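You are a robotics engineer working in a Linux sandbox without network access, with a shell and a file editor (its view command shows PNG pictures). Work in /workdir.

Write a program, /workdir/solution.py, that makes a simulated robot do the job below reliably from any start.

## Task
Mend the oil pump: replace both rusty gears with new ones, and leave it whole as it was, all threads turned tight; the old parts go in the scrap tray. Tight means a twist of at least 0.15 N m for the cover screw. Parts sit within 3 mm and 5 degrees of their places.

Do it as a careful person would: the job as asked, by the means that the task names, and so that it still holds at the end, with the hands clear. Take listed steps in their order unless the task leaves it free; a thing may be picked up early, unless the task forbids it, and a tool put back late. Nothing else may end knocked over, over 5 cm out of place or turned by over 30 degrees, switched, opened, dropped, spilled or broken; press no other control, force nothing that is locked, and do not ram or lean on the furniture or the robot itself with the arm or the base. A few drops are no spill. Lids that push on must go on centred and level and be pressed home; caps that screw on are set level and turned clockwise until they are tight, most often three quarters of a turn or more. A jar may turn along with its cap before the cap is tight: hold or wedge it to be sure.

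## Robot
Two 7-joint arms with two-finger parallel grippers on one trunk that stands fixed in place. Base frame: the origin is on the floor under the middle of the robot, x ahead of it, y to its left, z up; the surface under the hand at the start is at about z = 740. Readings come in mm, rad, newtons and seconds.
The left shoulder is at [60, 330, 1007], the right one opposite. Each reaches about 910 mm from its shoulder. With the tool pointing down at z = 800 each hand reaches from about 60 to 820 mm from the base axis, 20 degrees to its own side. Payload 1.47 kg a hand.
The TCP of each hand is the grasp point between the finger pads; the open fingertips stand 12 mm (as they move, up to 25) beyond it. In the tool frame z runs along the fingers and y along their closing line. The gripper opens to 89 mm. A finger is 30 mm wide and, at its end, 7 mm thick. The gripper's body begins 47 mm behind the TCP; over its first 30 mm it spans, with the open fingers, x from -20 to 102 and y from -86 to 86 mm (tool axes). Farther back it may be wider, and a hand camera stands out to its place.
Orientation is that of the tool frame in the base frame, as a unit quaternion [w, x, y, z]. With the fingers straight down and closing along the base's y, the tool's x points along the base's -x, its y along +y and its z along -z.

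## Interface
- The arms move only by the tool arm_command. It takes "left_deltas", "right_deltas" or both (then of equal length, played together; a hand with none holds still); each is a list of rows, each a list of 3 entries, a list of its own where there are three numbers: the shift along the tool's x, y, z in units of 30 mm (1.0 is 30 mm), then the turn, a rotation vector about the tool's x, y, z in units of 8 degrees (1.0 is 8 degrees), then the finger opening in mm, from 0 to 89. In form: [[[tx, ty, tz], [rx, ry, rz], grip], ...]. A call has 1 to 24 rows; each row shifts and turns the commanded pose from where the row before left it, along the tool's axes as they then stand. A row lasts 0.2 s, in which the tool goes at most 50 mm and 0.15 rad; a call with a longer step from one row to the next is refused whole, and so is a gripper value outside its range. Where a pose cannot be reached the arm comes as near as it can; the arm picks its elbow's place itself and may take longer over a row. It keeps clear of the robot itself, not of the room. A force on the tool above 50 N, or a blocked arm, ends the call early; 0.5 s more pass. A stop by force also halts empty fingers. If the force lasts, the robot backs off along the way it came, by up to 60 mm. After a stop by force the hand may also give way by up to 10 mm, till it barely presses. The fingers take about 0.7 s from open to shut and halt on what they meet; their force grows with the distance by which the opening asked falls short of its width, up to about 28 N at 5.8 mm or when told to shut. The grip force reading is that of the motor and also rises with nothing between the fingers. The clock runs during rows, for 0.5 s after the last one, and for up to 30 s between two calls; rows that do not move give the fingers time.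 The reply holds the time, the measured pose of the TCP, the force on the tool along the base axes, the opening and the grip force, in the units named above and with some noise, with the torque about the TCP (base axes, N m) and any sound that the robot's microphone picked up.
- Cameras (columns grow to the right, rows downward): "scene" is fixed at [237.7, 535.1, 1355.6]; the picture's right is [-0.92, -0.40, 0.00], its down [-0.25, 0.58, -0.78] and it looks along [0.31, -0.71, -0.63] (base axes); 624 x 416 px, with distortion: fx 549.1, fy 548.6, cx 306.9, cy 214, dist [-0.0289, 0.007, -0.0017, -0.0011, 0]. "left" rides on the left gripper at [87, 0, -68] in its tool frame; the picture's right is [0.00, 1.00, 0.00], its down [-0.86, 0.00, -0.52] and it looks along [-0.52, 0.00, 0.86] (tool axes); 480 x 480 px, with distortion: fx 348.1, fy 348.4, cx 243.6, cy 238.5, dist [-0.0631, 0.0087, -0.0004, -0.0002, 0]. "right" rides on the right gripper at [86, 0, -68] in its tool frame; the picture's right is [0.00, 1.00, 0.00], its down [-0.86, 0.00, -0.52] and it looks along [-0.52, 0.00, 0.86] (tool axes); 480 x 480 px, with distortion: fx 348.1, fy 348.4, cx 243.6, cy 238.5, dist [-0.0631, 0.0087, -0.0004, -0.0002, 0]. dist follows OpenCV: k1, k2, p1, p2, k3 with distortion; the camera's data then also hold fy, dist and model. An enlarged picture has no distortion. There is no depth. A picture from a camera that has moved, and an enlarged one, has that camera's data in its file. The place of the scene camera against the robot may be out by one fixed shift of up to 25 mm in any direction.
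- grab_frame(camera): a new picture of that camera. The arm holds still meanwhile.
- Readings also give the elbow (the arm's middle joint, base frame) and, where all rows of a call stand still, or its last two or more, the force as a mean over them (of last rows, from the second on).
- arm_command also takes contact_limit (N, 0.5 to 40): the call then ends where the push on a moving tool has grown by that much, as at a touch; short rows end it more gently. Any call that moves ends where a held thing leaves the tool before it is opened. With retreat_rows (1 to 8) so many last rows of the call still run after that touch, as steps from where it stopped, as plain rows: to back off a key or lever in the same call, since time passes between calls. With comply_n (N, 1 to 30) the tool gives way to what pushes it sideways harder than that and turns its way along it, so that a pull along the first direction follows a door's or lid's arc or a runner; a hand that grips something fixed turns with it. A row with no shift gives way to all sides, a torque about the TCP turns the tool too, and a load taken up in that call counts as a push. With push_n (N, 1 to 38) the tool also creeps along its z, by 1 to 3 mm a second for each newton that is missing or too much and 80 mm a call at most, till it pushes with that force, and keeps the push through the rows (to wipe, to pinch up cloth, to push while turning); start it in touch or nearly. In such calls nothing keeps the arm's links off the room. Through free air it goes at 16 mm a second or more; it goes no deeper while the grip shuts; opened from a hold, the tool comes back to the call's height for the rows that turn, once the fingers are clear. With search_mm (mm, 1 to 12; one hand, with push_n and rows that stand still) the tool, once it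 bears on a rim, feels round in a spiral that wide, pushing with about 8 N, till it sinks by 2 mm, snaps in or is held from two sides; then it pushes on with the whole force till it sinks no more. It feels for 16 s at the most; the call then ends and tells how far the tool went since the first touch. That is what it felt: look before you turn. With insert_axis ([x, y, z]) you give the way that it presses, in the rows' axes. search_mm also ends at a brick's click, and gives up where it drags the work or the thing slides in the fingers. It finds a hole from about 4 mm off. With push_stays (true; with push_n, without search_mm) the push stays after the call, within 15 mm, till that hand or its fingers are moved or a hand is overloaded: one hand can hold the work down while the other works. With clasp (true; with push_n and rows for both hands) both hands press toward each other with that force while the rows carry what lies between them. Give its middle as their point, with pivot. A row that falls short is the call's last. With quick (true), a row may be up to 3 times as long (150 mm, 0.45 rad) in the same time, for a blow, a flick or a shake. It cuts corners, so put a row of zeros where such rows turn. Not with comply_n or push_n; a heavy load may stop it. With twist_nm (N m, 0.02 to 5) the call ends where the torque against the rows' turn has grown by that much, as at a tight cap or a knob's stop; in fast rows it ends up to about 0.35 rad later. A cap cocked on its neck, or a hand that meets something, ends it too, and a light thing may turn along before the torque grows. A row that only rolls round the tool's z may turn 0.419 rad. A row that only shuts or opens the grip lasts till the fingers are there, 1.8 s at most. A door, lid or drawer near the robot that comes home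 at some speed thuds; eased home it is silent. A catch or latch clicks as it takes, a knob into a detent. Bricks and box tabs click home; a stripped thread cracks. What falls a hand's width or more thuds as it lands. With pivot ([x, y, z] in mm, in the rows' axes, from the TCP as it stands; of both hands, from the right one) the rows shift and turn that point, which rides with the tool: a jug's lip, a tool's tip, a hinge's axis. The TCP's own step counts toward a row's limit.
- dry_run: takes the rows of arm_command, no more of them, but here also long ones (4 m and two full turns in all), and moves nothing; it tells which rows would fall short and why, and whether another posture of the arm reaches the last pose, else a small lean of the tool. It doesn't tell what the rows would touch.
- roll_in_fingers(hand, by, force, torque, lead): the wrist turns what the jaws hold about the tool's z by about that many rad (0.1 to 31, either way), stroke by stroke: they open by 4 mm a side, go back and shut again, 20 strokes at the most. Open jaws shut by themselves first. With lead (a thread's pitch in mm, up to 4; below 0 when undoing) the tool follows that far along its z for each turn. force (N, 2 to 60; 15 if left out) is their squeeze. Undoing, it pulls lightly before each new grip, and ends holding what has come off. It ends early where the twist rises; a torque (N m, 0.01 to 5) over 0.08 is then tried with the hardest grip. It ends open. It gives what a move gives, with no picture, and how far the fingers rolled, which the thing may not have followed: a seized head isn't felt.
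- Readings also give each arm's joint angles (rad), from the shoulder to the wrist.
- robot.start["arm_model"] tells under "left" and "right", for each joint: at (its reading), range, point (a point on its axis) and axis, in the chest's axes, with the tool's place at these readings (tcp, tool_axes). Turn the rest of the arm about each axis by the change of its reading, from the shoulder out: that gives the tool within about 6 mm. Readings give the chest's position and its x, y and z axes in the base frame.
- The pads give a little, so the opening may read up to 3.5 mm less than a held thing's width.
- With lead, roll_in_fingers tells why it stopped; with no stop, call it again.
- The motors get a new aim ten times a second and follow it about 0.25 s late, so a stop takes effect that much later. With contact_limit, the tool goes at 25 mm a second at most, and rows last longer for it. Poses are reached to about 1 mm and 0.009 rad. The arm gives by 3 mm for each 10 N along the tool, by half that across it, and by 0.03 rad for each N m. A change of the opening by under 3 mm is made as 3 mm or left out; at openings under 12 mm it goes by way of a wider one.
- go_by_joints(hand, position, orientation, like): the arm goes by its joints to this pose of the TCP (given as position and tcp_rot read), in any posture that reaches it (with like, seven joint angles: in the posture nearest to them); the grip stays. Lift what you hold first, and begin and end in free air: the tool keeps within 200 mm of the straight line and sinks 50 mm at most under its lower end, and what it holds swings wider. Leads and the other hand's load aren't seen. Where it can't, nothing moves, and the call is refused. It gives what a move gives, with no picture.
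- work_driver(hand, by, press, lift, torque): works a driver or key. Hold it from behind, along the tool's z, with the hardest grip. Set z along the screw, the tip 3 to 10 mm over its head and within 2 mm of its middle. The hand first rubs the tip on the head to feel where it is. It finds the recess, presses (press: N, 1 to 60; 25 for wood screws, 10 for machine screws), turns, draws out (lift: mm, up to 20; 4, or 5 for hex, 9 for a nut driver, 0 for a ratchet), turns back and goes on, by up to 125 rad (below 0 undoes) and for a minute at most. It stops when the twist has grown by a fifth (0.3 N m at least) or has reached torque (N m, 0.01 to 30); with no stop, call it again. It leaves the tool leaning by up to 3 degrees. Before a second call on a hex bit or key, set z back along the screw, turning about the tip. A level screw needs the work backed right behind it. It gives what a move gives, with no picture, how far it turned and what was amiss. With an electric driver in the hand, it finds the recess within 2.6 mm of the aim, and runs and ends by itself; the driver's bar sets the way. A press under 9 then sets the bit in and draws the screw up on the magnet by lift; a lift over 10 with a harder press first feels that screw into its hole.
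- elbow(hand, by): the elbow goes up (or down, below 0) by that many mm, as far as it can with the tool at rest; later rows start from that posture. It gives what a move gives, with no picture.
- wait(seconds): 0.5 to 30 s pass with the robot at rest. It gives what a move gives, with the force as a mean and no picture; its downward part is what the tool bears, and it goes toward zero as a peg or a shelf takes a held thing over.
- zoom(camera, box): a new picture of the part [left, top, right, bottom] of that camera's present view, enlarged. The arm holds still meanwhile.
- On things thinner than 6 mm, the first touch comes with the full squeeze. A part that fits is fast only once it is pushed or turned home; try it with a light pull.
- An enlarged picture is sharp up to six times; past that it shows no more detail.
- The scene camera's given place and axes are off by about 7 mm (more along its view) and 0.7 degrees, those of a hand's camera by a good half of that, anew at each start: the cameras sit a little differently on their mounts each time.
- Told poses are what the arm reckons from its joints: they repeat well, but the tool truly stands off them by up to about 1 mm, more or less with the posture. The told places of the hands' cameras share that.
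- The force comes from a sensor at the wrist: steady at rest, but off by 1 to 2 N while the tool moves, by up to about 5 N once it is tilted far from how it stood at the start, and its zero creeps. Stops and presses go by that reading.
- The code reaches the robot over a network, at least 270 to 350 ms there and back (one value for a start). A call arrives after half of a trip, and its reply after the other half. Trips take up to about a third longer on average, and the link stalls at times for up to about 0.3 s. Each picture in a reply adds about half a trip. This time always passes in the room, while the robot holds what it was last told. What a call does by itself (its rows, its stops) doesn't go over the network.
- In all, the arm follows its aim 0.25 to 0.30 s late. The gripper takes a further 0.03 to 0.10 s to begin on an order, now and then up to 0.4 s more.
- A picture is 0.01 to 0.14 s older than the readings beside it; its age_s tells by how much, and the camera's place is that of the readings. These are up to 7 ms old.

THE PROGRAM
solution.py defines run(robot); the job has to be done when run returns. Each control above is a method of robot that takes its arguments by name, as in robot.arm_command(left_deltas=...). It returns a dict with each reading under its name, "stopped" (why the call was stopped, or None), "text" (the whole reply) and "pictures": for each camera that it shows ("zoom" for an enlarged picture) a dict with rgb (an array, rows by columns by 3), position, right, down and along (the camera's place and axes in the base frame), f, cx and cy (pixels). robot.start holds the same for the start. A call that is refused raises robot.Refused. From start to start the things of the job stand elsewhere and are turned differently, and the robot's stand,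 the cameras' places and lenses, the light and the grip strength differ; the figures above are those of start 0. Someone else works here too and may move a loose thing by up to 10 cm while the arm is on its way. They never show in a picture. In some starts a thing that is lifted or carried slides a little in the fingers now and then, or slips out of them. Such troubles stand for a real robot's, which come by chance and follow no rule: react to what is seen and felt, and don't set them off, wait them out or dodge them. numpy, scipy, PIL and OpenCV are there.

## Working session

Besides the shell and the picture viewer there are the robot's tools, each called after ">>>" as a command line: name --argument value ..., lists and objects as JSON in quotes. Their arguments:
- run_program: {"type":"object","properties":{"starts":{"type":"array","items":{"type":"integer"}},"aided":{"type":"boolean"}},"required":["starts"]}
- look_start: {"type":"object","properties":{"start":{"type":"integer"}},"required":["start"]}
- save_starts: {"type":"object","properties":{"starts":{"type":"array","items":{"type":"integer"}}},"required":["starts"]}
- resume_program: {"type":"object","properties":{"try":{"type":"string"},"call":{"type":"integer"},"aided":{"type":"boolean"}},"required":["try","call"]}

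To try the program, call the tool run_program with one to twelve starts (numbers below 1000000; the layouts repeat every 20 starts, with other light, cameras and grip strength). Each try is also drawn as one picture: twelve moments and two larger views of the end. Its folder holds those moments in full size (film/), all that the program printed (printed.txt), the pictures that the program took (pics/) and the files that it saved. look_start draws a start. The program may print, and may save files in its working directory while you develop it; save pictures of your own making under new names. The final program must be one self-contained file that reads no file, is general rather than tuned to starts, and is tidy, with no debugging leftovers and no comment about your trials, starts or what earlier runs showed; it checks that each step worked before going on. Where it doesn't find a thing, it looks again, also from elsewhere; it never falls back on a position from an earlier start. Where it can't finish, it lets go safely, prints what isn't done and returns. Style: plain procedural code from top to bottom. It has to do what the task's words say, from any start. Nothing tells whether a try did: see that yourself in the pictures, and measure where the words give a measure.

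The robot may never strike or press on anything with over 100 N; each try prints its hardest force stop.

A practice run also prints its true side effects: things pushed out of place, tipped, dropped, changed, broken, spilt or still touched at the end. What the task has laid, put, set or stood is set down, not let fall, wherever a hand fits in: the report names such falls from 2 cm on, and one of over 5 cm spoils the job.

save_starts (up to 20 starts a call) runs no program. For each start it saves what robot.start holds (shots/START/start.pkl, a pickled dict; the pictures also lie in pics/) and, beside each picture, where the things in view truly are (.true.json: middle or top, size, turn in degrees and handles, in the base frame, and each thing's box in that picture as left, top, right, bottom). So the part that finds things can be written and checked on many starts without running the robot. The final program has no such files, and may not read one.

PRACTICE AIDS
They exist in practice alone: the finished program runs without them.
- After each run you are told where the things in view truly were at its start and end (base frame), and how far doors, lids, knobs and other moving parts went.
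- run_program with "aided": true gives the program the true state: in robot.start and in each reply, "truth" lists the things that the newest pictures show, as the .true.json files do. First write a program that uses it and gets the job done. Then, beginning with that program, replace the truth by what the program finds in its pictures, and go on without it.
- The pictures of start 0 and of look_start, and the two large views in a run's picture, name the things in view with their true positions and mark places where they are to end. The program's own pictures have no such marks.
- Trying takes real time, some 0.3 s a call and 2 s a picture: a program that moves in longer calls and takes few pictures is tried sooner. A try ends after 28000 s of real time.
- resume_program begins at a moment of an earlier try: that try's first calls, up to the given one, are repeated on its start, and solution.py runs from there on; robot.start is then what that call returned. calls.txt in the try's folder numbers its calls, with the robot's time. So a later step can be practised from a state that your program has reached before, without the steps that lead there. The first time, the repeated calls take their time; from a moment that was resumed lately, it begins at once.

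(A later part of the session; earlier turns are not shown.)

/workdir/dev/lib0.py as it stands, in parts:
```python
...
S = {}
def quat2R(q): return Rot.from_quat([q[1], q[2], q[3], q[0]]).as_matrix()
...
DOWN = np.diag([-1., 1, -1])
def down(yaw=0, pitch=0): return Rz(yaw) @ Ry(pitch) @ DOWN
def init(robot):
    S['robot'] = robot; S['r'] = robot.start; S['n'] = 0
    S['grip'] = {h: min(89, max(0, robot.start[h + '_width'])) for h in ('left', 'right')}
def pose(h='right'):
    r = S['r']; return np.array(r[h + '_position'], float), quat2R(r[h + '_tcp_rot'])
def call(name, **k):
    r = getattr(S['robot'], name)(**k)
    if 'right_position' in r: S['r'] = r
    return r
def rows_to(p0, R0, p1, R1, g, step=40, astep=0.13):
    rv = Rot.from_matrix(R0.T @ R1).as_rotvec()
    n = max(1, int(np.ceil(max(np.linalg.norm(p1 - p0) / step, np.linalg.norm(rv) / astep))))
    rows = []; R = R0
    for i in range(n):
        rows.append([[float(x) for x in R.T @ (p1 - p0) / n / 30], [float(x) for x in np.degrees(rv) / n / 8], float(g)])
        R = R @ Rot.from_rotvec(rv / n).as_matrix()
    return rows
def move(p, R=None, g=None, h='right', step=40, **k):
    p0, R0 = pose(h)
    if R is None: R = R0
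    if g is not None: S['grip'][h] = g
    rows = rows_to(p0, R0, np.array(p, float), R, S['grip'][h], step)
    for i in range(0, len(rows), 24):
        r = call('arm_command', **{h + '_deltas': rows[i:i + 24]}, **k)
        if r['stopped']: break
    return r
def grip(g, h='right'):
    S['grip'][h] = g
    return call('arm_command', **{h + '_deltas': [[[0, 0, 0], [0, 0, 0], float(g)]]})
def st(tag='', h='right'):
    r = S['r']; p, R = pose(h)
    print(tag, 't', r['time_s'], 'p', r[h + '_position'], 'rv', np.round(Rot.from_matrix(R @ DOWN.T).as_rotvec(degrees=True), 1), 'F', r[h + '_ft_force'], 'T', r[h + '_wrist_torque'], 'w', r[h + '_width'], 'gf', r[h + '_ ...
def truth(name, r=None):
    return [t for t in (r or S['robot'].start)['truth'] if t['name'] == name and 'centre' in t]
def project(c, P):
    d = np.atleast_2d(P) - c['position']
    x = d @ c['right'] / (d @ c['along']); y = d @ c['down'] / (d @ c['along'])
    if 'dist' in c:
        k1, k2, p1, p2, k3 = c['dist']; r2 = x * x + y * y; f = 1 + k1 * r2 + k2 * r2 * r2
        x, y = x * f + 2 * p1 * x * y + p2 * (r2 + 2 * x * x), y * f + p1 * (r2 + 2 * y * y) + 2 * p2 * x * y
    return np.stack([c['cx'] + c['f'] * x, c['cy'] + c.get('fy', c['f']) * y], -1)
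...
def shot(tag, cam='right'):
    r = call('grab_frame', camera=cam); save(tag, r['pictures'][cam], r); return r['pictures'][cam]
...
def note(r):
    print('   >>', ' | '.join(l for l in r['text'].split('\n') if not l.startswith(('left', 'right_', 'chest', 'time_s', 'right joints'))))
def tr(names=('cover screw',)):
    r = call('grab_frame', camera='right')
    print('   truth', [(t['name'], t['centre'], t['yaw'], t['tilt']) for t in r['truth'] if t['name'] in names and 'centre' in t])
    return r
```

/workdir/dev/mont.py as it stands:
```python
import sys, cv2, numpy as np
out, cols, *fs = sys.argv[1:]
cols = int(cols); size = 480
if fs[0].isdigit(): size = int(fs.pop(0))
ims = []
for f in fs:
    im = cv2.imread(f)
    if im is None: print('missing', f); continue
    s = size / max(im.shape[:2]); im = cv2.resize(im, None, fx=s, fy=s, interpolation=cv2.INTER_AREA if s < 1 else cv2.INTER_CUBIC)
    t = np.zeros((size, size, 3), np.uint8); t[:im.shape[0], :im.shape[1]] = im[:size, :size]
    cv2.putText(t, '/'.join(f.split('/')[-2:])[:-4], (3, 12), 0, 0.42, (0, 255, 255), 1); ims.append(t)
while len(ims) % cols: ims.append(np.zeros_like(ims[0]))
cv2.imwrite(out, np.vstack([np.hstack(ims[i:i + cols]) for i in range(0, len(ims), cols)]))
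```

>>> run_program --starts '[0]' --aided true

```text
start 0: the program ran to its end; ended at 71 s after 27 calls; force stops 0; side effects: op screw1 is still touched; picture: runs/005_start0/film.png
truly, at the start (base frame, mm): new gear middle [491.0, 53.0, 757.0], turned 1.0 degrees; new gear middle [620.0, -143.0, 757.0], turned -28.0 degrees; wear plate middle [500.0, -70.0, 799.0], turned -90.0 degrees; pump cover middle [500.0, -70.0, 817.0], turned -90.0 degrees; cover screw middle [500.0, -26.0, 806.0], turned -90.0 degrees; cover screw middle [500.0, -114.0, 806.0], turned -90.0 degrees; scrap tray top [500.0, 144.0, 744.0], turned -95.0 degrees; hex key middle [363.0, -157.0, 788.0], turned -116.0 degrees; key block middle [363.0, -156.0, 760.0], turned -116.0 degrees; gear block middle [490.0, -245.0, 755.0], turned -90.0 degrees; scrap tray middle [500.0, 144.0, 755.0], turned -95.0 degrees; copper bearing shell middle [478.0, 340.0, 760.0], turned 180.0 degrees; rod flange nut middle [390.0, 360.0, 746.0], turned -73.0 degrees; silver bearing shell middle [522.0, 340.0, 760.0], turned 180.0 degrees
truly, at the end (base frame, mm): new gear middle [491.0, 53.0, 757.0], turned 1.0 degrees; new gear middle [620.0, -143.0, 757.0], turned -28.0 degrees; wear plate middle [500.0, -70.0, 799.0], turned -90.0 degrees; pump cover middle [501.0, -70.0, 817.0], turned -89.0 degrees; cover screw middle [500.0, -26.0, 806.0], turned -88.0 degrees; cover screw middle [500.0, -114.0, 807.0], turned 43.0 degrees; scrap tray top [500.0, 144.0, 744.0], turned -95.0 degrees; hex key middle [363.0, -157.0, 788.0], turned -116.0 degrees; gear block middle [490.0, -245.0, 755.0], turned -90.0 degrees; key block middle [363.0, -156.0, 760.0], turned -116.0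 degrees; leaflet middle [755.0, -57.0, 873.0], turned -102.0 degrees; scrap tray middle [500.0, 144.0, 755.0], turned -95.0 degrees; rod flange nut middle [390.0, 360.0, 746.0], turned -73.0 degrees; rod flange nut middle [390.0, 420.0, 746.0], turned -90.0 degrees; copper bearing shell middle [478.0, 340.0, 760.0], turned 180.0 degrees; silver bearing shell middle [522.0, 340.0, 760.0], turned 180.0 degrees
01, -0.01, 0.0] w 23.6 gf 0.1 stop None
[0, 0.3, 0] t 14.4 p [500.1, -113.3, 899.6] rv [ 1.0e-01  1.0e-01 -1.1e+02] F [-0.2, 0.2, -0.1] T [-0.03, -0.03, 0.0] w 23.6 gf 0.0 stop None
[0, 0.3, 0] t 15.5 p [500.4, -114.2, 899.8] rv [ 1.0e-01  1.0e-01 -1.1e+02] F [-0.2, 0.1, 0.1] T [-0.02, -0.04, 0.0] w 23.6 gf 0.1 stop None
[0, -0.3, 0] t 16.6 p [500.3, -114.1, 899.8] rv [ 1.0e-01  1.0e-01 -1.1e+02] F [-0.3, 0.1, 0.0] T [-0.01, -0.06, 0.0] w 23.6 gf 0.1 stop None
[0, 0, 1] t 17.7 p [500.2, -114.1, 898.8] rv [ 1.0e-01  1.0e-01 -1.1e+02] F [-0.2, 0.1, -0.2] T [-0.01, -0.05, 0.0] w 23.6 gf 0.1 stop None
[0, 0, 1] t 18.7 p [500.2, -114.1, 898.9] rv [ 1.0e-01  1.0e-01 -1.1e+02] F [-0.2, 0.1, 0.0] T [-0.01, -0.04, 0.0] w 23.6 gf 0.0 stop None
[0, 0, 5] t 19.8 p [500.4, -114.0, 893.2] rv [ 1.0e-01  1.0e-01 -1.1e+02] F [-0.4, 0.1, 0.1] T [-0.01, -0.06, 0.0] w 23.6 gf 0.1 stop None
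[0, 0, -5] t 20.9 p [499.7, -114.4, 898.0] rv [ 1.0e-01  1.0e-01 -1.1e+02] F [-0.1, 0.1, -0.2] T [-0.01, -0.01, 0.0] w 23.6 gf 0.1 stop None
[0, 0, -2] t 21.9 p [499.9, -114.1, 900.3] rv [ 1.0e-01  1.0e-01 -1.1e+02] F [-0.2, 0.2, -0.2] T [-0.02, -0.03, 0.0] w 23.6 gf 0.0 stop None
[0, 0, 0] t 23.0 p [499.8, -114.1, 900.2] rv [ 1.0e-01  1.0e-01 -1.1e+02] F [-0.2, 0.0, -0.3] T [0.0, -0.03, 0.0] w 23.6 gf 0.0 stop None
[0, 0, 5] settle t 24.9 p [499.8, -114.2, 895.1] rv [ 1.0e-01  1.0e-01 -1.1e+02] F [-0.2, 0.3, 0.1] T [-0.03, -0.03, 0.0] w 23.6 gf 0.1 stop None
[0, 0, -5] settle t 26.8 p [499.8, -114.0, 899.8] rv [ 1.0e-01  1.0e-01 -1.1e+02] F [-0.2, 0.1, 0.0] T [-0.01, -0.04, 0.0] w 23.6 gf 0.0 stop None
[0, 0, 5] settle t 28.6 p [500.2, -113.7, 895.4] rv [ 1.0e-01  1.0e-01 -1.1e+02] F [-0.2, 0.1, 0.0] T [-0.01, -0.04, 0.01] w 23.6 gf 0.1 stop None
[0, 0, -5] settle t 30.5 p [500.1, -113.9, 899.8] rv [ 1.0e-01  1.0e-01 -1.1e+02] F [-0.2, 0.2, -0.1] T [-0.02, -0.04, 0.0] w 23.6 gf 0.0 stop None
 t 31.7 p [500.1, -114.2, 860.1] rv [-3.0e-01  1.0e-01 -1.1e+02] F [-0.3, 0.1, 0.1] T [-0.01, -0.04, 0.0] w 23.6 gf 0.0 stop None
 t 33.1 p [499.9, -113.5, 844.6] rv [  -0.4   -0.  -109.9] F [-0.3, 0.1, 0.1] T [0.0, -0.05, 0.01] w 23.6 gf 0.1 stop None
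roll t 70.1 p [494.3, -118.9, 847.2] rv [-0.7  1.2 40. ] F [-0.2, -0.2, 0.2] T [-0.02, -0.05, -0.01] w 13.3 gf 27.9 stop the arm has no room for the strokes
   >> fingers rolled: -1.972 | strokes: 5 | stopped: the arm has no room for the strokes
   truth [('cover screw', [500.0, -26.0, 806.0], -88.0, 0), ('cover screw', [500.0, -114.0, 807.0], 43.0, 0)]
```

```bash
cd /workdir/runs/005_start0; head -9 printed.txt | cut -c1-100; cat calls.txt | tail -5
```

```text
 t 5.8 p [499.9, -114.6, 899.4] rv [-0.0e+00  1.0e-01 -1.1e+02] F [-0.2, -0.3, 0.0] T [0.04, -0.04, 
[0, 0, 0] t 6.8 p [499.4, -114.6, 899.6] rv [ 1.0e-01  1.0e-01 -1.1e+02] F [-0.3, 0.0, -0.1] T [0.01
[0, 0, 0] t 8.0 p [499.5, -114.6, 899.6] rv [ 1.0e-01  1.0e-01 -1.1e+02] F [-0.2, 0.0, 0.0] T [0.01,
[0.2, 0, 0] t 9.0 p [499.4, -114.6, 899.6] rv [ 1.0e-01  1.0e-01 -1.1e+02] F [-0.2, 0.0, 0.0] T [0.0
[0.2, 0, 0] t 10.1 p [499.4, -114.6, 899.6] rv [ 1.0e-01  1.0e-01 -1.1e+02] F [-0.2, -0.1, 0.0] T [0
[0.2, 0, 0] t 11.2 p [500.0, -113.2, 899.5] rv [ 1.0e-01  1.0e-01 -1.1e+02] F [-0.2, 0.0, -0.1] T [0
[0.5, 0, 0] t 12.3 p [500.1, -113.3, 899.6] rv [ 1.0e-01  1.0e-01 -1.1e+02] F [-0.1, 0.2, 0.0] T [-0
[-0.5, 0, 0] t 13.4 p [500.1, -113.3, 899.6] rv [ 1.0e-01  1.0e-01 -1.1e+02] F [0.0, 0.1, 0.0] T [-0
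[0, 0.3, 0] t 14.4 p [500.1, -113.3, 899.6] rv [ 1.0e-01  1.0e-01 -1.1e+02] F [-0.2, 0.2, -0.1] T [-
23 31.7 s arm_command
24 33.1 s arm_command
25 70.1 s roll_in_fingers
26 70.5 s grab_frame
27 71.0 s grab_frame
```

View /workdir/runs/005_start0/film.png

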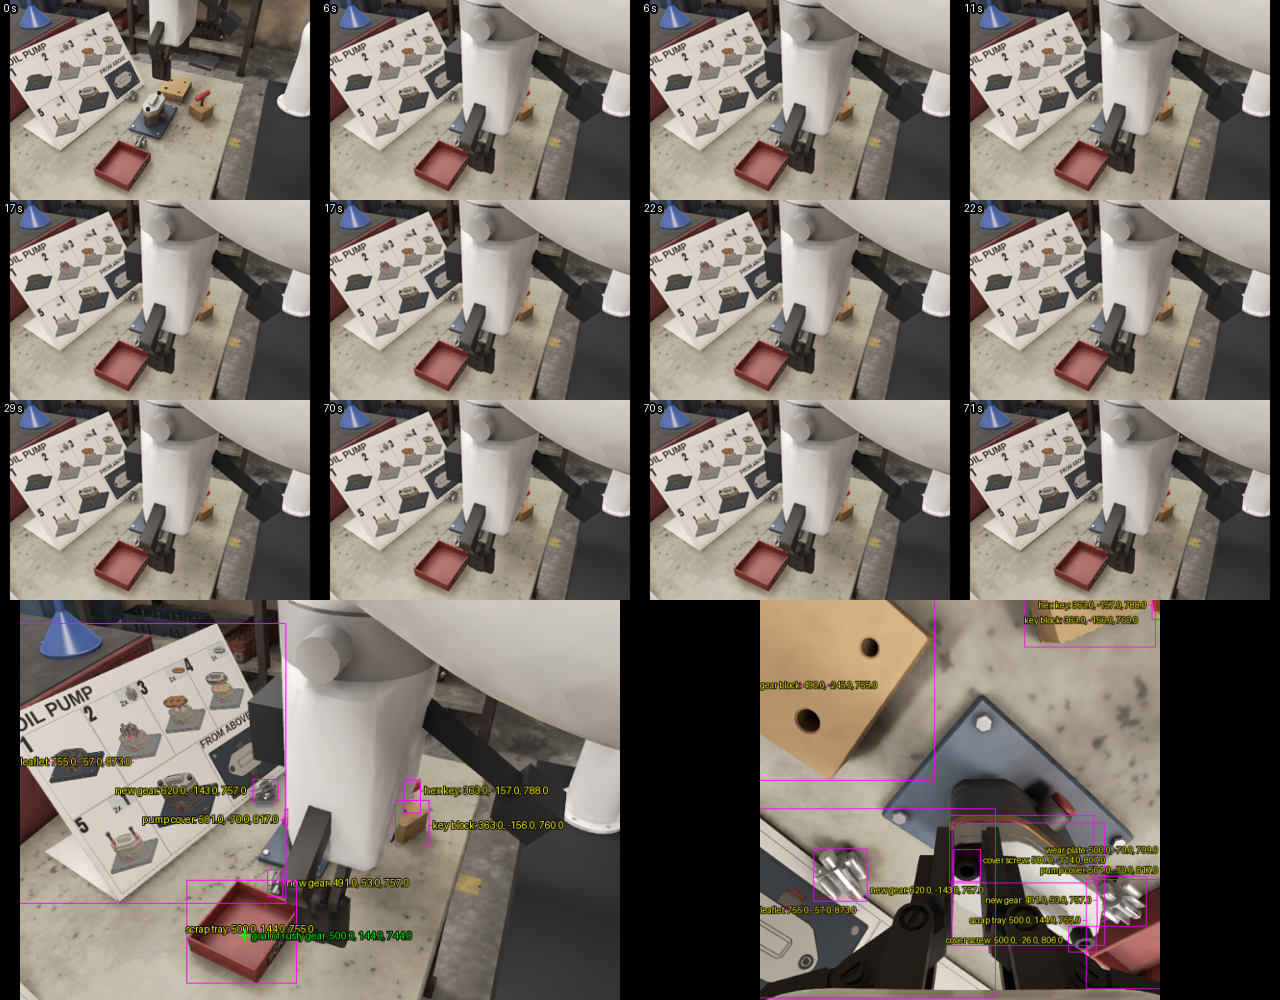

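```bash
cd /workdir
python3 - <<'EOF'
s=open('/workdir/dev/lib0.py').read()
a=s.index('def init(robot)'); b=s.index('def grip(g')
new='''def init(robot):
    S['robot'] = robot; S['r'] = robot.start; S['n'] = 0
    S['grip'] = {h: (0 if robot.start[h + '_gripper_force'] > 10 else min(89, max(0, robot.start[h + '_width']))) for h in ('left', 'right')}
    S['cmd'] = {h: pose(h) for h in ('left', 'right')}
def pose(h='right'):
    r = S['r']; return np.array(r[h + '_position'], float), quat2R(r[h + '_tcp_rot'])
def call(name, **k):
    r = getattr(S['robot'], name)(**k)
    if 'right_position' in r: S['r'] = r
    return r
def rows_to(p0, R0, p1, R1, g, step=40, astep=0.13):
    rv = Rot.from_matrix(R0.T @ R1).as_rotvec()
    if np.linalg.norm(p1 - p0) < 0.01 and np.linalg.norm(rv[:2]) < 1e-5: astep = 0.4; rv[:2] = 0; p1 = p0
    n = max(1, int(np.ceil(max(np.linalg.norm(p1 - p0) / step, np.linalg.norm(rv) / astep))))
    rows = []; R = R0
    for i in range(n):
        rows.append([[float(x) for x in R.T @ (p1 - p0) / n / 30], [float(x) for x in np.degrees(rv) / n / 8], float(g)])
        R = R @ Rot.from_rotvec(rv / n).as_matrix()
    return rows
def play(rows, h='right', **k):
    for i in range(0, len(rows), 24):
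        p, R = S['cmd'][h]; path = [(p, R)]
        for t, w, g in rows[i:i + 24]:
            p = p + R @ np.array(t) * 30; R = R @ Rot.from_rotvec(np.array(w) * 8, degrees=True).as_matrix(); path.append((p, R))
        r = call('arm_command', **{h + '_deltas': rows[i:i + 24]}, **k)
        S['grip'][h] = g
        pm, Rm = pose(h)
        if r['stopped'] and 'row\\'s line' in r['stopped']:
            n = int(r['stopped'].split('row ')[1].split()[0]); (pa, Ra), (pb, Rb) = path[n - 1], path[n]
            d = path[-1][0] - path[0][0]; rv = Rot.from_matrix(Ra.T @ Rb).as_rotvec()
            if np.linalg.norm(d) > 0.1 and np.linalg.norm(rv) < 0.01: p = pa + d * ((pm - pa) @ d) / (d @ d); R = Ra
            else: p = pa; R = Ra @ Rot.from_rotvec(rv * (Rot.from_matrix(Ra.T @ Rm).as_rotvec() @ rv) / (rv @ rv)).as_matrix()
        elif r['stopped'] or 'push_n' in k or 'comply_n' in k or np.linalg.norm(pm - p) > 4: p, R = pm, Rm
        S['cmd'][h] = p, R
        if r['stopped']: break
    return r
def move(p, R=None, g=None, h='right', step=40, **k):
    p0, R0 = S['cmd'][h]
    if R is None: R = R0
    return play(rows_to(p0, R0, np.array(p, float), R, S['grip'][h] if g is None else g, step), h, **k)
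def turn_rows(deg, g, dz=0, amax=23):
    n = int(np.ceil(abs(deg) / amax))
    return [[[0, 0, dz / n / 30], [0, 0, deg / n / 8], float(g)] for _ in range(n)]
def zrow(dz, g): return [[[0, 0, dz / 30], [0, 0, 0], float(g)]]
'''
s=s[:a]+new+s[b:]
s=s.replace("np.round(Rot.from_matrix(R @ DOWN.T).as_rotvec(degrees=True), 1)","np.round(Rot.from_matrix(R @ DOWN.T).as_rotvec(degrees=True), 1).tolist()").replace("'stop', r['stopped'])","'stop', (r['stopped'] or '')[:90])")
open('/workdir/dev/lib0.py','w').write(s)
EOF
cat > dev/e5.py <<'EOF'
def run(robot):
    init(robot)
    r = move([300, 300, 1100], down(0), h='left')
    R = down(-90)
    move([500, -114, 900], R, g=20); st()
    move([500, -114, 844.5], R, contact_limit=3); st()
    grip(0)
    for i in range(10):
        play(turn_rows(4, 0)); st('tighten')
    tr()
    grip(17); play(zrow(-16, 17)); move([500, -114, 860.5], down(-180)); 
    z = 844.5
    for i in range(16):
        move([500, -114, z], down(-180)); grip(0); st('shut')
        play(turn_rows(-180, 0)); st('undo')
        play(zrow(-1.5, 0)); st('pull')
        r = tr()
        z = [t for t in r['truth'] if t['name'] == 'cover screw' and t['centre'][1] < -70][0]['centre'][2] + 38.5
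        play(zrow(1.5, 0) + zrow(0, 18) + zrow(-18, 18) + turn_rows(180, 18))
        if z > 853: break
    shot('held')
EOF
cat dev/lib0.py dev/e5.py > solution.py
```

```text
(no output)
```

>>> run_program --starts '[0]' --aided true

```text
start 0: the program ran to its end; ended at 193 s after 115 calls; force stops 2, the hardest at 50 N; side effects: none; picture: runs/006_start0/film.png
truly, at the start (base frame, mm): new gear middle [491.0, 53.0, 757.0], turned 1.0 degrees; new gear middle [620.0, -143.0, 757.0], turned -28.0 degrees; wear plate middle [500.0, -70.0, 799.0], turned -90.0 degrees; pump cover middle [500.0, -70.0, 817.0], turned -90.0 degrees; cover screw middle [500.0, -26.0, 806.0], turned -90.0 degrees; cover screw middle [500.0, -114.0, 806.0], turned -90.0 degrees; scrap tray top [500.0, 144.0, 744.0], turned -95.0 degrees; hex key middle [363.0, -157.0, 788.0], turned -116.0 degrees; key block middle [363.0, -156.0, 760.0], turned -116.0 degrees; gear block middle [490.0, -245.0, 755.0], turned -90.0 degrees; scrap tray middle [500.0, 144.0, 755.0], turned -95.0 degrees; copper bearing shell middle [478.0, 340.0, 760.0], turned 180.0 degrees; rod flange nut middle [390.0, 360.0, 746.0], turned -73.0 degrees; silver bearing shell middle [522.0, 340.0, 760.0], turned 180.0 degrees
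truly, at the end (base frame, mm): new gear middle [491.0, 53.0, 757.0], turned 1.0 degrees; new gear middle [620.0, -143.0, 757.0], turned -28.0 degrees; wear plate middle [500.0, -70.0, 799.0], turned -90.0 degrees; pump cover middle [500.0, -70.0, 817.0], turned -90.0 degrees; cover screw middle [500.0, -26.0, 806.0], turned -90.0 degrees; cover screw middle [500.0, -114.0, 813.0], turned 89.0 degrees; scrap tray top [500.0, 144.0, 744.0], turned -95.0 degrees; hex key middle [363.0, -157.0, 788.0], turned -116.0 degrees; gear block middle [490.0, -245.0, 755.0], turned -90.0 degrees; key block middle [363.0, -156.0, 760.0], turned -116.0 degrees; leaflet middle [755.0, -57.0, 873.0], turned -102.0 degrees; scrap tray middle [500.0, 144.0, 755.0], turned -95.0 degrees; rod flange nut middle [390.0, 360.0, 746.0], turned -73.0 degrees; rod flange nut middle [390.0, 420.0, 746.0], turned -90.0 degrees; copper bearing shell middle [478.0, 340.0, 760.0], turned 180.0 degrees; silver bearing shell middle [522.0, 340.0, 760.0], turned 180.0 degrees
th [('cover screw', [500.0, -26.0, 806.0], -90.0, 0), ('cover screw', [500.0, -114.0, 810.0], -91.0, 0)]
shut t 145.8 p [500.6, -114.1, 849.6] rv [-0.2, -0.4, -179.9] F [-1.8, -0.8, 4.9] T [-0.05, -0.06, -0.02] w 11.8 gf 27.9 stop 
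undo t 148.3 p [499.6, -114.1, 850.4] rv [-0.2, 0.1, -0.2] F [-4.7, -1.6, 6.9] T [-0.07, -0.03, -0.02] w 11.8 gf 27.6 stop 
pull t 149.4 p [499.6, -114.1, 850.4] rv [-0.2, 0.2, -0.2] F [-3.8, -1.1, 4.8] T [-0.05, -0.05, -0.02] w 11.8 gf 27.6 stop 
   truth [('cover screw', [500.0, -26.0, 806.0], -90.0, 0), ('cover screw', [500.0, -115.0, 811.0], 90.0, 0)]
shut t 155.6 p [500.2, -114.2, 850.1] rv [0.2, 0.0, 180.0] F [-0.9, -0.4, 3.7] T [-0.05, -0.07, 0.0] w 11.8 gf 28.1 stop 
undo t 158.0 p [500.0, -114.1, 850.8] rv [-0.2, 0.1, 0.3] F [-2.1, -0.3, 5.6] T [-0.08, -0.05, -0.02] w 11.8 gf 27.8 stop 
pull t 159.1 p [500.0, -114.1, 850.8] rv [-0.2, 0.1, 0.2] F [-0.1, 0.7, 1.0] T [-0.03, -0.1, 0.01] w 11.8 gf 28.0 stop 
   truth [('cover screw', [500.0, -26.0, 806.0], -90.0, 0), ('cover screw', [500.0, -115.0, 811.0], -90.0, 0)]
shut t 165.2 p [500.3, -113.9, 850.4] rv [0.4, 0.0, 179.9] F [-0.9, -0.2, 4.7] T [-0.07, -0.07, 0.0] w 11.8 gf 27.5 stop 
undo t 167.6 p [500.1, -114.1, 851.6] rv [-0.3, 0.2, 0.0] F [-0.9, -0.3, 4.6] T [0.0, -0.12, -0.02] w 11.8 gf 27.8 stop 
pull t 168.7 p [500.1, -114.0, 851.6] rv [-0.5, 0.3, 0.0] F [-0.6, -0.2, 3.0] T [-0.01, -0.11, -0.02] w 11.8 gf 27.5 stop 
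   truth [('cover screw', [500.0, -26.0, 806.0], -90.0, 0), ('cover screw', [500.0, -115.0, 812.0], 90.0, 0)]
shut t 175.0 p [500.0, -114.0, 850.7] rv [-0.5, -0.4, -179.9] F [-0.6, 0.3, 1.1] T [-0.06, -0.1, -0.02] w 11.8 gf 28.2 stop 
undo t 177.6 p [500.2, -114.1, 852.1] rv [0.0, 0.0, 0.3] F [-2.5, -0.9, 5.1] T [-0.07, -0.08, -0.02] w 11.8 gf 27.4 stop 
pull t 178.6 p [500.2, -114.1, 852.1] rv [0.0, 0.0, 0.1] F [-0.3, 0.2, 0.9] T [-0.04, -0.1, 0.01] w 11.8 gf 28.0 stop 
   truth [('cover screw', [500.0, -26.0, 806.0], -90.0, 0), ('cover screw', [500.0, -115.0, 812.0], -90.0, 0)]
shut t 184.9 p [500.1, -114.0, 850.3] rv [-0.4, -0.4, -179.9] F [-0.9, -2.2, 0.7] T [-0.09, -0.1, -0.02] w 13.3 gf 27.6 stop 
undo t 187.3 p [499.8, -114.0, 850.8] rv [-0.2, 0.0, 0.2] F [-1.6, -0.8, 2.7] T [-0.05, -0.09, -0.02] w 13.3 gf 27.5 stop 
pull t 188.4 p [499.8, -114.0, 850.8] rv [-0.2, -0.1, 0.1] F [0.5, 0.6, -2.1] T [-0.04, -0.14, 0.01] w 13.3 gf 28.2 stop 
   truth [('cover screw', [500.0, -26.0, 806.0], -90.0, 0), ('cover screw', [500.0, -114.0, 813.0], 89.0, 0)]
```

```bash
cd /workdir/runs/006_start0; head -36 printed.txt | cut -c1-220 | sed 's/cover screw//g'; python3 ../../dev/mont.py ../../v/a.png 3 pics/0[12]*_right.png held.png; ls pics | grep png | head -30 | tr '\n' ' '
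```

```text
 t 6.0 p [500.1, -113.8, 900.1] rv [-0.0, -0.1, -90.0] F [0.0, 0.2, -0.1] T [-0.03, -0.01, 0.01] w 19.8 gf 0.2 stop 
 t 9.1 p [499.5, -113.8, 843.5] rv [0.1, -0.1, -89.8] F [-0.1, 0.0, 0.1] T [0.01, -0.02, 0.0] w 19.8 gf 0.0 stop 
tighten t 11.5 p [499.9, -113.9, 843.5] rv [0.1, -0.1, -93.8] F [0.9, 0.1, 0.0] T [0.01, -0.04, 0.05] w 13.3 gf 27.7 stop 
tighten t 12.6 p [500.1, -113.5, 843.6] rv [-0.0, -0.0, -98.0] F [0.3, 0.1, 0.1] T [0.02, -0.08, 0.06] w 12.9 gf 28.1 stop 
tighten t 13.6 p [500.0, -113.8, 843.6] rv [0.1, 0.1, -101.7] F [0.4, -0.2, 0.4] T [0.0, 0.02, 0.05] w 12.9 gf 27.6 stop 
tighten t 14.7 p [500.0, -113.8, 843.6] rv [-0.0, -0.0, -105.7] F [-0.1, -0.1, 0.1] T [0.03, -0.04, 0.06] w 12.9 gf 27.8 stop 
tighten t 15.8 p [500.0, -113.9, 843.6] rv [-0.0, -0.0, -109.8] F [-0.5, 0.2, 0.2] T [0.01, -0.08, 0.1] w 12.9 gf 28.2 stop 
tighten t 16.9 p [500.0, -113.9, 843.6] rv [-0.0, -0.0, -113.8] F [0.1, 0.1, 0.0] T [-0.01, -0.01, 0.1] w 12.9 gf 28.4 stop 
tighten t 17.9 p [500.1, -113.7, 843.6] rv [0.1, -0.0, -117.9] F [0.3, -0.1, 0.1] T [0.01, -0.04, 0.09] w 13.3 gf 27.5 stop 
tighten t 18.9 p [499.9, -114.3, 843.7] rv [0.3, -0.0, -122.0] F [2.1, 0.6, -0.2] T [-0.01, -0.06, 0.07] w 13.3 gf 28.2 stop 
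tighten t 20.1 p [500.0, -114.3, 843.7] rv [-0.3, -0.0, -125.7] F [0.6, 0.2, 0.4] T [0.0, -0.03, 0.08] w 13.3 gf 28.3 stop 
tighten t 21.2 p [500.0, -114.3, 843.7] rv [-0.3, -0.0, -129.7] F [-0.1, 0.1, 0.3] T [-0.01, -0.04, 0.11] w 12.9 gf 27.7 stop 
   truth [('', [500.0, -26.0, 806.0], -90.0, 0), ('', [500.0, -114.0, 806.0], -91.0, 0)]
shut t 27.9 p [501.2, -113.4, 850.6] rv [0.2, 0.5, -180.0] F [-0.8, -0.1, 1.8] T [-0.01, -0.02, 0.01] w 0.0 gf 21.9 stop stopped in row 1 (right hand): the force on the tool passed its limit at 50 N (the reading
undo t 29.1 p [502.4, -113.7, 850.6] rv [0.4, 0.7, -139.9] F [-0.4, 0.1, 0.4] T [-0.01, -0.06, 0.0] w 0.0 gf 21.3 stop stopped in row 2 (right hand): the held thing left the tool; the commanded pose is now the
pull t 30.2 p [502.6, -113.6, 851.9] rv [0.4, 0.7, -139.9] F [-0.2, 0.0, 0.0] T [0.0, -0.03, 0.0] w 0.0 gf 20.7 stop 
   truth [('', [500.0, -26.0, 806.0], -90.0, 0), ('', [500.0, -114.0, 806.0], -91.0, 0)]
shut t 40.4 p [501.7, -113.6, 850.6] rv [0.5, 0.2, -179.8] F [-1.3, -1.5, 12.7] T [-0.05, 0.04, -0.01] w 0.0 gf 21.9 stop 
undo t 42.5 p [499.9, -110.0, 850.5] rv [0.1, -0.0, -94.5] F [0.2, -0.4, 1.4] T [-0.03, -0.03, 0.01] w 0.0 gf 22.0 stop stopped in row 4 (right hand): the held thing left the tool; the commanded pose is now the
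pull t 43.7 p [500.0, -109.9, 851.7] rv [0.1, -0.0, -94.6] F [-0.2, 0.1, -0.2] T [0.0, -0.03, 0.0] w 0.0 gf 22.9 stop stopped in row 1 (right hand): the held thing left the tool; the commanded pose is now the
   truth [('', [500.0, -26.0, 806.0], -90.0, 0), ('', [500.0, -114.0, 806.0], -89.0, 0)]
shut t 52.4 p [501.6, -114.1, 850.6] rv [0.7, 0.2, -179.7] F [-0.1, -1.5, 10.7] T [-0.06, 0.0, 0.0] w 0.0 gf 22.0 stop 
undo t 54.9 p [499.4, -112.1, 850.7] rv [0.0, 0.1, -32.0] F [-0.5, -0.3, 1.3] T [-0.04, -0.03, 0.0] w 0.0 gf 21.9 stop stopped in row 7 (right hand): the held thing left the tool; the commanded pose is now the
pull t 56.1 p [499.7, -112.3, 851.7] rv [0.1, 0.1, -32.0] F [-0.2, 0.2, 0.0] T [-0.03, -0.04, 0.0] w 0.0 gf 22.4 stop 
   truth [('', [500.0, -26.0, 806.0], -90.0, 0), ('', [500.0, -114.0, 806.0], -88.0, 0)]
shut t 63.3 p [502.7, -114.0, 850.7] rv [-0.5, -0.4, 179.9] F [-1.1, -1.3, 10.6] T [-0.07, 0.01, 0.0] w 0.0 gf 22.4 stop 
undo t 65.3 p [501.1, -110.8, 850.7] rv [0.3, 0.4, -105.8] F [-0.4, -0.1, 1.6] T [-0.04, -0.05, 0.0] w 0.0 gf 21.9 stop stopped in row 4 (right hand): the held thing left the tool; the commanded pose is now the
pull t 66.4 p [501.0, -110.8, 851.5] rv [0.3, 0.4, -105.9] F [-0.3, 0.2, 0.0] T [-0.03, -0.05, 0.0] w 0.0 gf 22.9 stop 
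   truth [('', [500.0, -26.0, 806.0], -90.0, 0), ('', [500.0, -114.0, 806.0], -88.0, 0)]
shut t 75.6 p [501.9, -113.3, 850.6] rv [0.4, 0.2, -179.7] F [-0.4, -0.9, 11.2] T [-0.08, -0.01, 0.01] w 0.0 gf 21.8 stop 
undo t 78.0 p [500.2, -110.3, 850.8] rv [0.3, -0.1, -88.7] F [0.2, 0.2, 2.1] T [-0.06, -0.08, 0.01] w 0.0 gf 21.8 stop stopped in row 5 (right hand): the held thing left the tool; the commanded pose is now the
pull t 79.1 p [499.8, -110.2, 851.6] rv [0.3, -0.1, -88.8] F [-0.3, 0.2, 0.1] T [-0.02, -0.05, 0.0] w 0.0 gf 22.8 stop 
   truth [('', [500.0, -26.0, 806.0], -90.0, 0), ('', [500.0, -114.0, 806.0], -82.0, 0)]
shut t 87.5 p [502.3, -114.1, 850.7] rv [0.7, 0.2, -179.9] F [0.0, -1.8, 10.6] T [-0.1, -0.01, -0.02] w 0.0 gf 22.3 stop 
undo t 90.0 p [499.4, -113.3, 851.3] rv [0.2, 0.1, 0.2] F [-7.1, -2.2, 15.0] T [-0.1, 0.12, -0.02] w 0.0 gf 21.5 stop 
pull t 91.0 p [499.4, -113.3, 851.3] rv [0.2, 0.1, 0.3] F [-4.2, -0.7, 11.0] T [-0.04, 0.06, -0.01] w 0.0 gf 21.6 stop 
000_left.png 000_right.png 000_scene.png 018_right.png 028_right.png 036_right.png 044_right.png 052_right.png 059_right.png 068_right.png 075_right.png 083_right.png 090_right.png 097_right.png 104_right.png 111_right.png 118_right.png 125_right.png 132_right.png 139_right.png 142_right.png 
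```

```bash
cd /workdir/runs/006_start0; python3 ../../dev/mont.py ../../v/a.png 3 pics/018_right.png pics/028_right.png pics/052_right.png pics/075_right.png pics/097_right.png held.png; sed -n 14,24p calls.txt; sed -n 36,50p printed.txt | cut -c1-160| sed 's/cover screw//g'
```

```text
14 21.2 s arm_command
15 21.5 s grab_frame
16 22.9 s arm_command
17 24.1 s arm_command
18 25.6 s arm_command
19 26.7 s arm_command
20 27.9 s arm_command
21 29.1 s arm_command
22 30.2 s arm_command
23 30.5 s grab_frame
24 34.3 s arm_command
pull t 91.0 p [499.4, -113.3, 851.3] rv [0.2, 0.1, 0.3] F [-4.2, -0.7, 11.0] T [-0.04, 0.06, -0.01] w 0.0 gf 21.6 stop 
   truth [('', [500.0, -26.0, 806.0], -90.0, 0), ('', [500.0, -115.0, 807.0], 84.0, 0)]
shut t 97.1 p [500.8, -114.2, 849.7] rv [0.2, 0.2, 180.0] F [-1.4, -1.5, 7.8] T [-0.1, -0.01, 0.01] w 11.8 gf 28.1 stop 
undo t 99.6 p [499.4, -114.0, 850.2] rv [-0.1, 0.0, 0.0] F [-5.0, -1.9, 11.2] T [-0.11, 0.06, -0.02] w 11.8 gf 27.7 stop 
pull t 100.7 p [499.4, -114.0, 850.2] rv [-0.1, 0.0, 0.0] F [-3.9, -1.2, 9.1] T [-0.09, 0.0, -0.01] w 11.8 gf 28.0 stop 
   truth [('', [500.0, -26.0, 806.0], -90.0, 0), ('', [500.0, -114.0, 807.0], -91.0, 0)]
shut t 106.9 p [500.4, -114.0, 849.7] rv [-0.4, -0.2, 179.9] F [-1.0, -1.7, 7.9] T [-0.06, -0.05, 0.0] w 11.8 gf 27.4 stop 
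undo t 109.3 p [499.5, -114.2, 850.0] rv [0.0, -0.1, 0.0] F [-4.4, -2.0, 10.9] T [-0.1, 0.04, -0.02] w 11.8 gf 27.9 stop 
pull t 110.4 p [499.5, -114.2, 850.0] rv [0.0, -0.1, 0.0] F [-2.6, -1.0, 7.1] T [-0.07, -0.05, -0.02] w 11.8 gf 27.6 stop 
   truth [('', [500.0, -26.0, 806.0], -90.0, 0), ('', [500.0, -114.0, 808.0], 90.0, 0)]
shut t 116.7 p [499.1, -114.3, 850.0] rv [-0.0, 0.4, -179.8] F [-0.1, 1.2, 0.1] T [-0.02, -0.07, 0.0] w 11.8 gf 27.7 stop 
undo t 119.3 p [500.8, -114.1, 850.5] rv [0.0, -0.2, 0.6] F [4.0, 0.7, 0.1] T [-0.05, -0.12, -0.02] w 11.8 gf 28.0 stop 
pull t 120.4 p [500.8, -114.1, 850.5] rv [0.0, -0.2, 0.7] F [3.6, 0.8, -2.8] T [-0.02, -0.2, 0.01] w 11.8 gf 27.4 stop 
   truth [('', [500.0, -26.0, 806.0], -90.0, 0), ('', [500.0, -115.0, 809.0], -90.0, 0)]
shut t 126.5 p [500.7, -114.0, 849.8] rv [0.2, 0.2, -179.8] F [-0.8, -0.8, 6.2] T [-0.04, -0.07, -0.01] w 11.8 gf 28.2 stop 
```

View /workdir/v/a.png

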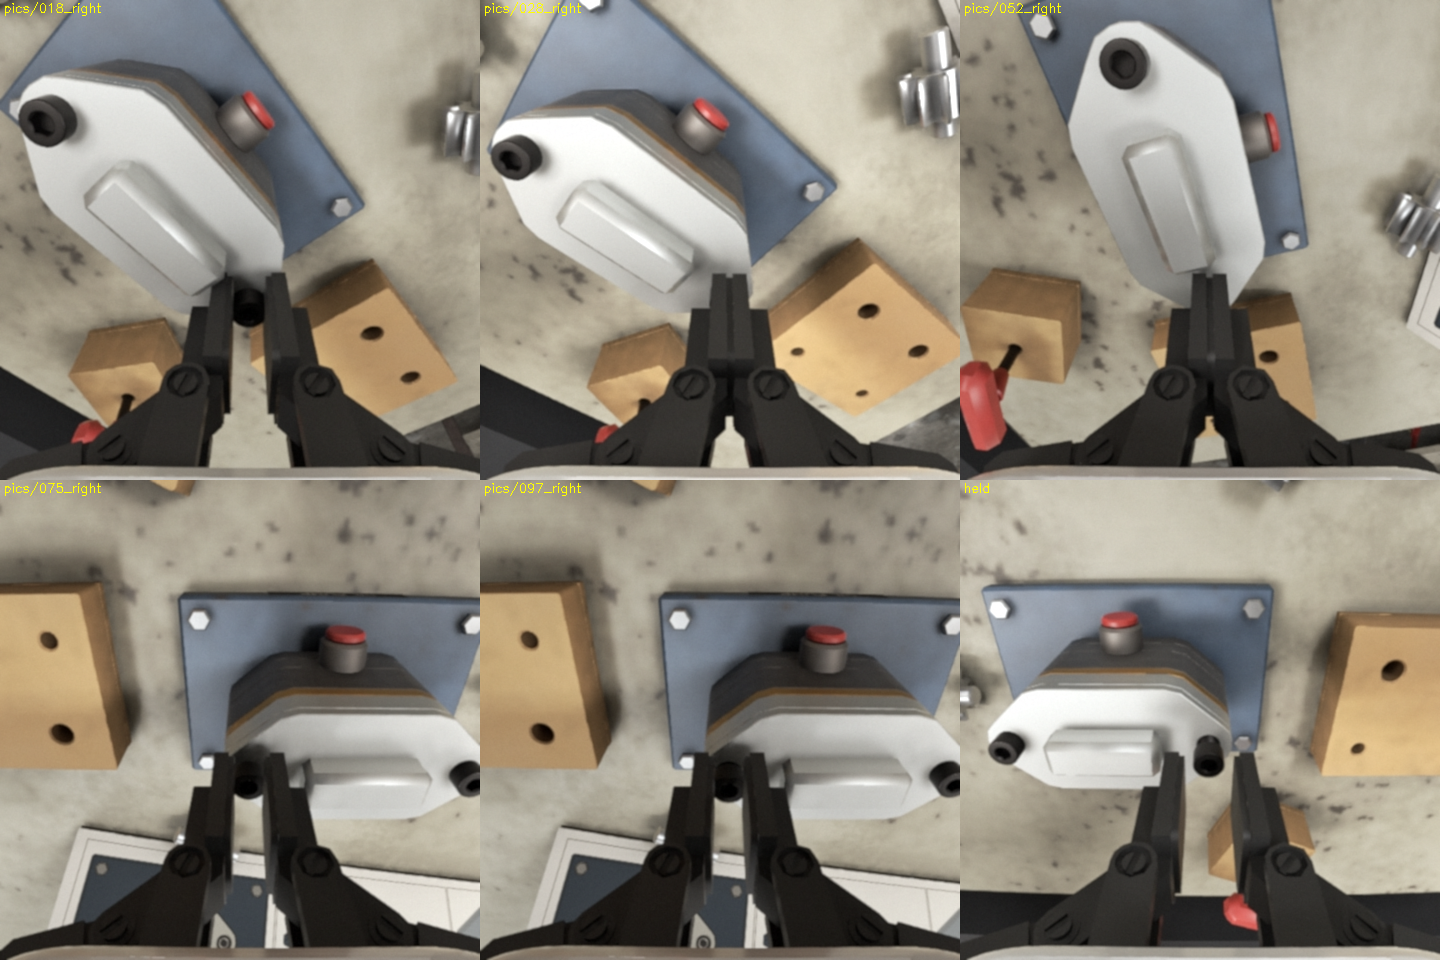

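```bash
cd /workdir; cat > dev/e6.py <<'EOF'
def run(robot):
    init(robot)
    r = move([300, 300, 1100], down(0), h='left')
    move([500, -114, 900], down(-90), g=20)
    for g in (20, 16):
      for yaw in (-90, -110, -130, -150, -180):
        move([500, -114, 862], down(yaw), g=g)
        r = move([500, -114, 844], contact_limit=4, step=3); st('g%d' % g)
        move([500, -114, 862])
    move([500, -114, 862], down(-70), g=20)
    move([500, -114, 844.2], contact_limit=3); grip(0); st()
    for tw in (0.12, 0.16, 0.2, 0.25, 0.3):
        play(turn_rows(40, 0, amax=4), twist_nm=tw); st('tw %.2f' % tw); print(S['r']['stopped'])
        tr()
        grip(20); move([500, -114, 844.2], down(-70)); grip(0)
    r = call('roll_in_fingers', hand='right', by=0.5, force=60, torque=0.3); st(); note(r); tr()
EOF
cat dev/lib0.py dev/e6.py > solution.py
```

```text
(no output)
```

>>> run_program --starts '[0]'

```text
start 0: the program crashed; ended at 54 s after 37 calls; force stops 0; side effects: op screw1 is still touched; picture: runs/007_start0/film.png
truly, at the start (base frame, mm): new gear middle [491.0, 53.0, 757.0], turned 1.0 degrees; new gear middle [620.0, -143.0, 757.0], turned -28.0 degrees; wear plate middle [500.0, -70.0, 799.0], turned -90.0 degrees; pump cover middle [500.0, -70.0, 817.0], turned -90.0 degrees; cover screw middle [500.0, -26.0, 806.0], turned -90.0 degrees; cover screw middle [500.0, -114.0, 806.0], turned -90.0 degrees; scrap tray top [500.0, 144.0, 744.0], turned -95.0 degrees; hex key middle [363.0, -157.0, 788.0], turned -116.0 degrees; key block middle [363.0, -156.0, 760.0], turned -116.0 degrees; gear block middle [490.0, -245.0, 755.0], turned -90.0 degrees; scrap tray middle [500.0, 144.0, 755.0], turned -95.0 degrees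; copper bearing shell middle [478.0, 340.0, 760.0], turned 180.0 degrees; rod flange nut middle [390.0, 360.0, 746.0], turned -73.0 degrees; silver bearing shell middle [522.0, 340.0, 760.0], turned 180.0 degrees
truly, at the end (base frame, mm): new gear middle [491.0, 53.0, 757.0], turned 1.0 degrees; new gear middle [620.0, -143.0, 757.0], turned -28.0 degrees; wear plate middle [500.0, -70.0, 799.0], turned -90.0 degrees; pump cover middle [500.0, -70.0, 817.0], turned -90.0 degrees; cover screw middle [500.0, -26.0, 806.0], turned -90.0 degrees; cover screw middle [500.0, -114.0, 806.0], turned -94.0 degrees; scrap tray top [500.0, 144.0, 744.0], turned -95.0 degrees; hex key middle [363.0, -157.0, 788.0], turned -116.0 degrees; gear block middle [490.0, -245.0, 755.0], turned -90.0 degrees; key block middle [363.0, -156.0, 760.0], turned -116.0 degrees; leaflet middle [755.0, -57.0, 873.0], turned -102.0 degrees; scrap tray middle [500.0, 144.0, 755.0], turned -95.0 degrees; rod flange nut middle [390.0, 360.0, 746.0], turned -73.0 degrees; rod flange nut middle [390.0, 420.0, 746.0], turned -90.0 degrees; copper bearing shell middle [478.0, 340.0, 760.0], turned 180.0 degrees; silver bearing shell middle [522.0, 340.0, 760.0], turned 180.0 degrees
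3.4, 857.7] rv [-0.1, 0.1, -129.9] F [-0.5, -0.1, 0.3] T [0.0, -0.04, 0.0] w 19.8 gf 0.0 stop stopped in row 3 (right hand): the force on the tool changed by as much as was asked; the 
g20 t 20.2 p [499.3, -114.3, 857.5] rv [-0.2, 0.5, -150.1] F [-0.6, -0.3, 0.6] T [0.0, -0.04, 0.01] w 19.8 gf 0.1 stop stopped in row 4 (right hand): the force on the tool changed by as much as was asked; the 
g20 t 24.6 p [499.5, -113.7, 849.7] rv [-0.0, 0.5, -179.8] F [0.0, -0.1, 0.2] T [0.01, 0.0, 0.0] w 19.8 gf 0.1 stop stopped in row 6 (right hand): the force on the tool changed by as much as was asked; the 
g16 t 29.4 p [500.0, -114.1, 843.8] rv [-0.1, -0.1, -90.0] F [-0.2, 0.2, 0.0] T [-0.03, -0.05, 0.0] w 15.6 gf 0.1 stop 
g16 t 33.9 p [499.2, -114.0, 844.2] rv [-0.0, 0.1, -110.0] F [-0.3, 0.1, 0.1] T [0.0, -0.04, 0.0] w 15.6 gf 0.2 stop 
g16 t 37.6 p [499.8, -113.7, 857.5] rv [-0.0, 0.1, -129.9] F [-0.6, -0.4, 0.6] T [-0.01, -0.03, 0.01] w 15.6 gf 0.1 stop stopped in row 4 (right hand): the force on the tool changed by as much as was asked; the 
g16 t 41.4 p [500.2, -114.3, 856.0] rv [-0.0, 0.2, -150.0] F [-0.2, -0.1, -0.1] T [-0.01, -0.03, 0.0] w 15.6 gf 0.0 stop stopped in row 4 (right hand): the force on the tool changed by as much as was asked; the 
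g16 t 45.8 p [499.3, -113.9, 849.8] rv [0.0, -0.4, 179.9] F [-0.3, -0.2, 0.6] T [0.01, -0.04, 0.0] w 15.6 gf 0.0 stop stopped in row 6 (right hand): the force on the tool changed by as much as was asked; the 
 t 51.7 p [499.6, -113.9, 844.3] rv [0.1, -0.1, -70.0] F [1.9, 1.0, 0.0] T [-0.01, -0.08, 0.04] w 12.9 gf 28.0 stop 
tw 0.12 t 52.9 p [499.8, -113.5, 844.5] rv [-0.1, 0.0, -72.0] F [0.4, -0.1, 1.1] T [-0.03, -0.06, 0.05] w 12.2 gf 27.3 stop stopped in row 3 (right hand): the torque grew by the amount asked; the commanded pose is 
stopped in row 3 (right hand): the torque grew by the amount asked; the commanded pose is now the measured one
Traceback (most recent call last):
  File "solution.py", line 111, in run
    tr()
    ~~^^
  File "solution.py", line 96, in tr
    print('   truth', [(t['name'], t['centre'], t['yaw'], t['tilt']) for t in r['truth'] if t['name'] in names and 'centre' in t])
                                                                              ~^^^^^^^^^
KeyError: 'truth'
```

```bash
cd /workdir
cat > dev/e7.py <<'EOF'
def run(robot):
    init(robot)
    r = move([300, 300, 1100], down(0), h='left')
    move([500, -114, 900], down(-70), g=20)
    move([500, -114, 844.2], contact_limit=3); grip(0); st()
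    for tw in (0.16, 0.2, 0.25, 0.3):
        play(turn_rows(36, 0, amax=3), twist_nm=tw); st('tw %.2f' % tw)
        tr()
        grip(20); move([500, -114, 844.2], down(-70)); grip(0)
    grip(20); move([500, -114, 900])
    k = truth('hex key')[0]; P = np.array(k['centre']); yaw = k['yaw']
    move([P[0], P[1], 900], down(yaw), g=40); shot('k0')
    move([P[0], P[1], 830], contact_limit=3); st(); grip(0); st(); shot('k1')
    move([P[0], P[1], 920]); st('lifted'); pic = shot('k2'); tr(('hex key',))
    move([500, -26, 930], down(-90)); shot('k3'); tr(('hex key',))
    move([500, -26, 916]); shot('k4'); st()
EOF
cat dev/lib0.py dev/e7.py > solution.py
```

```text
(no output)
```

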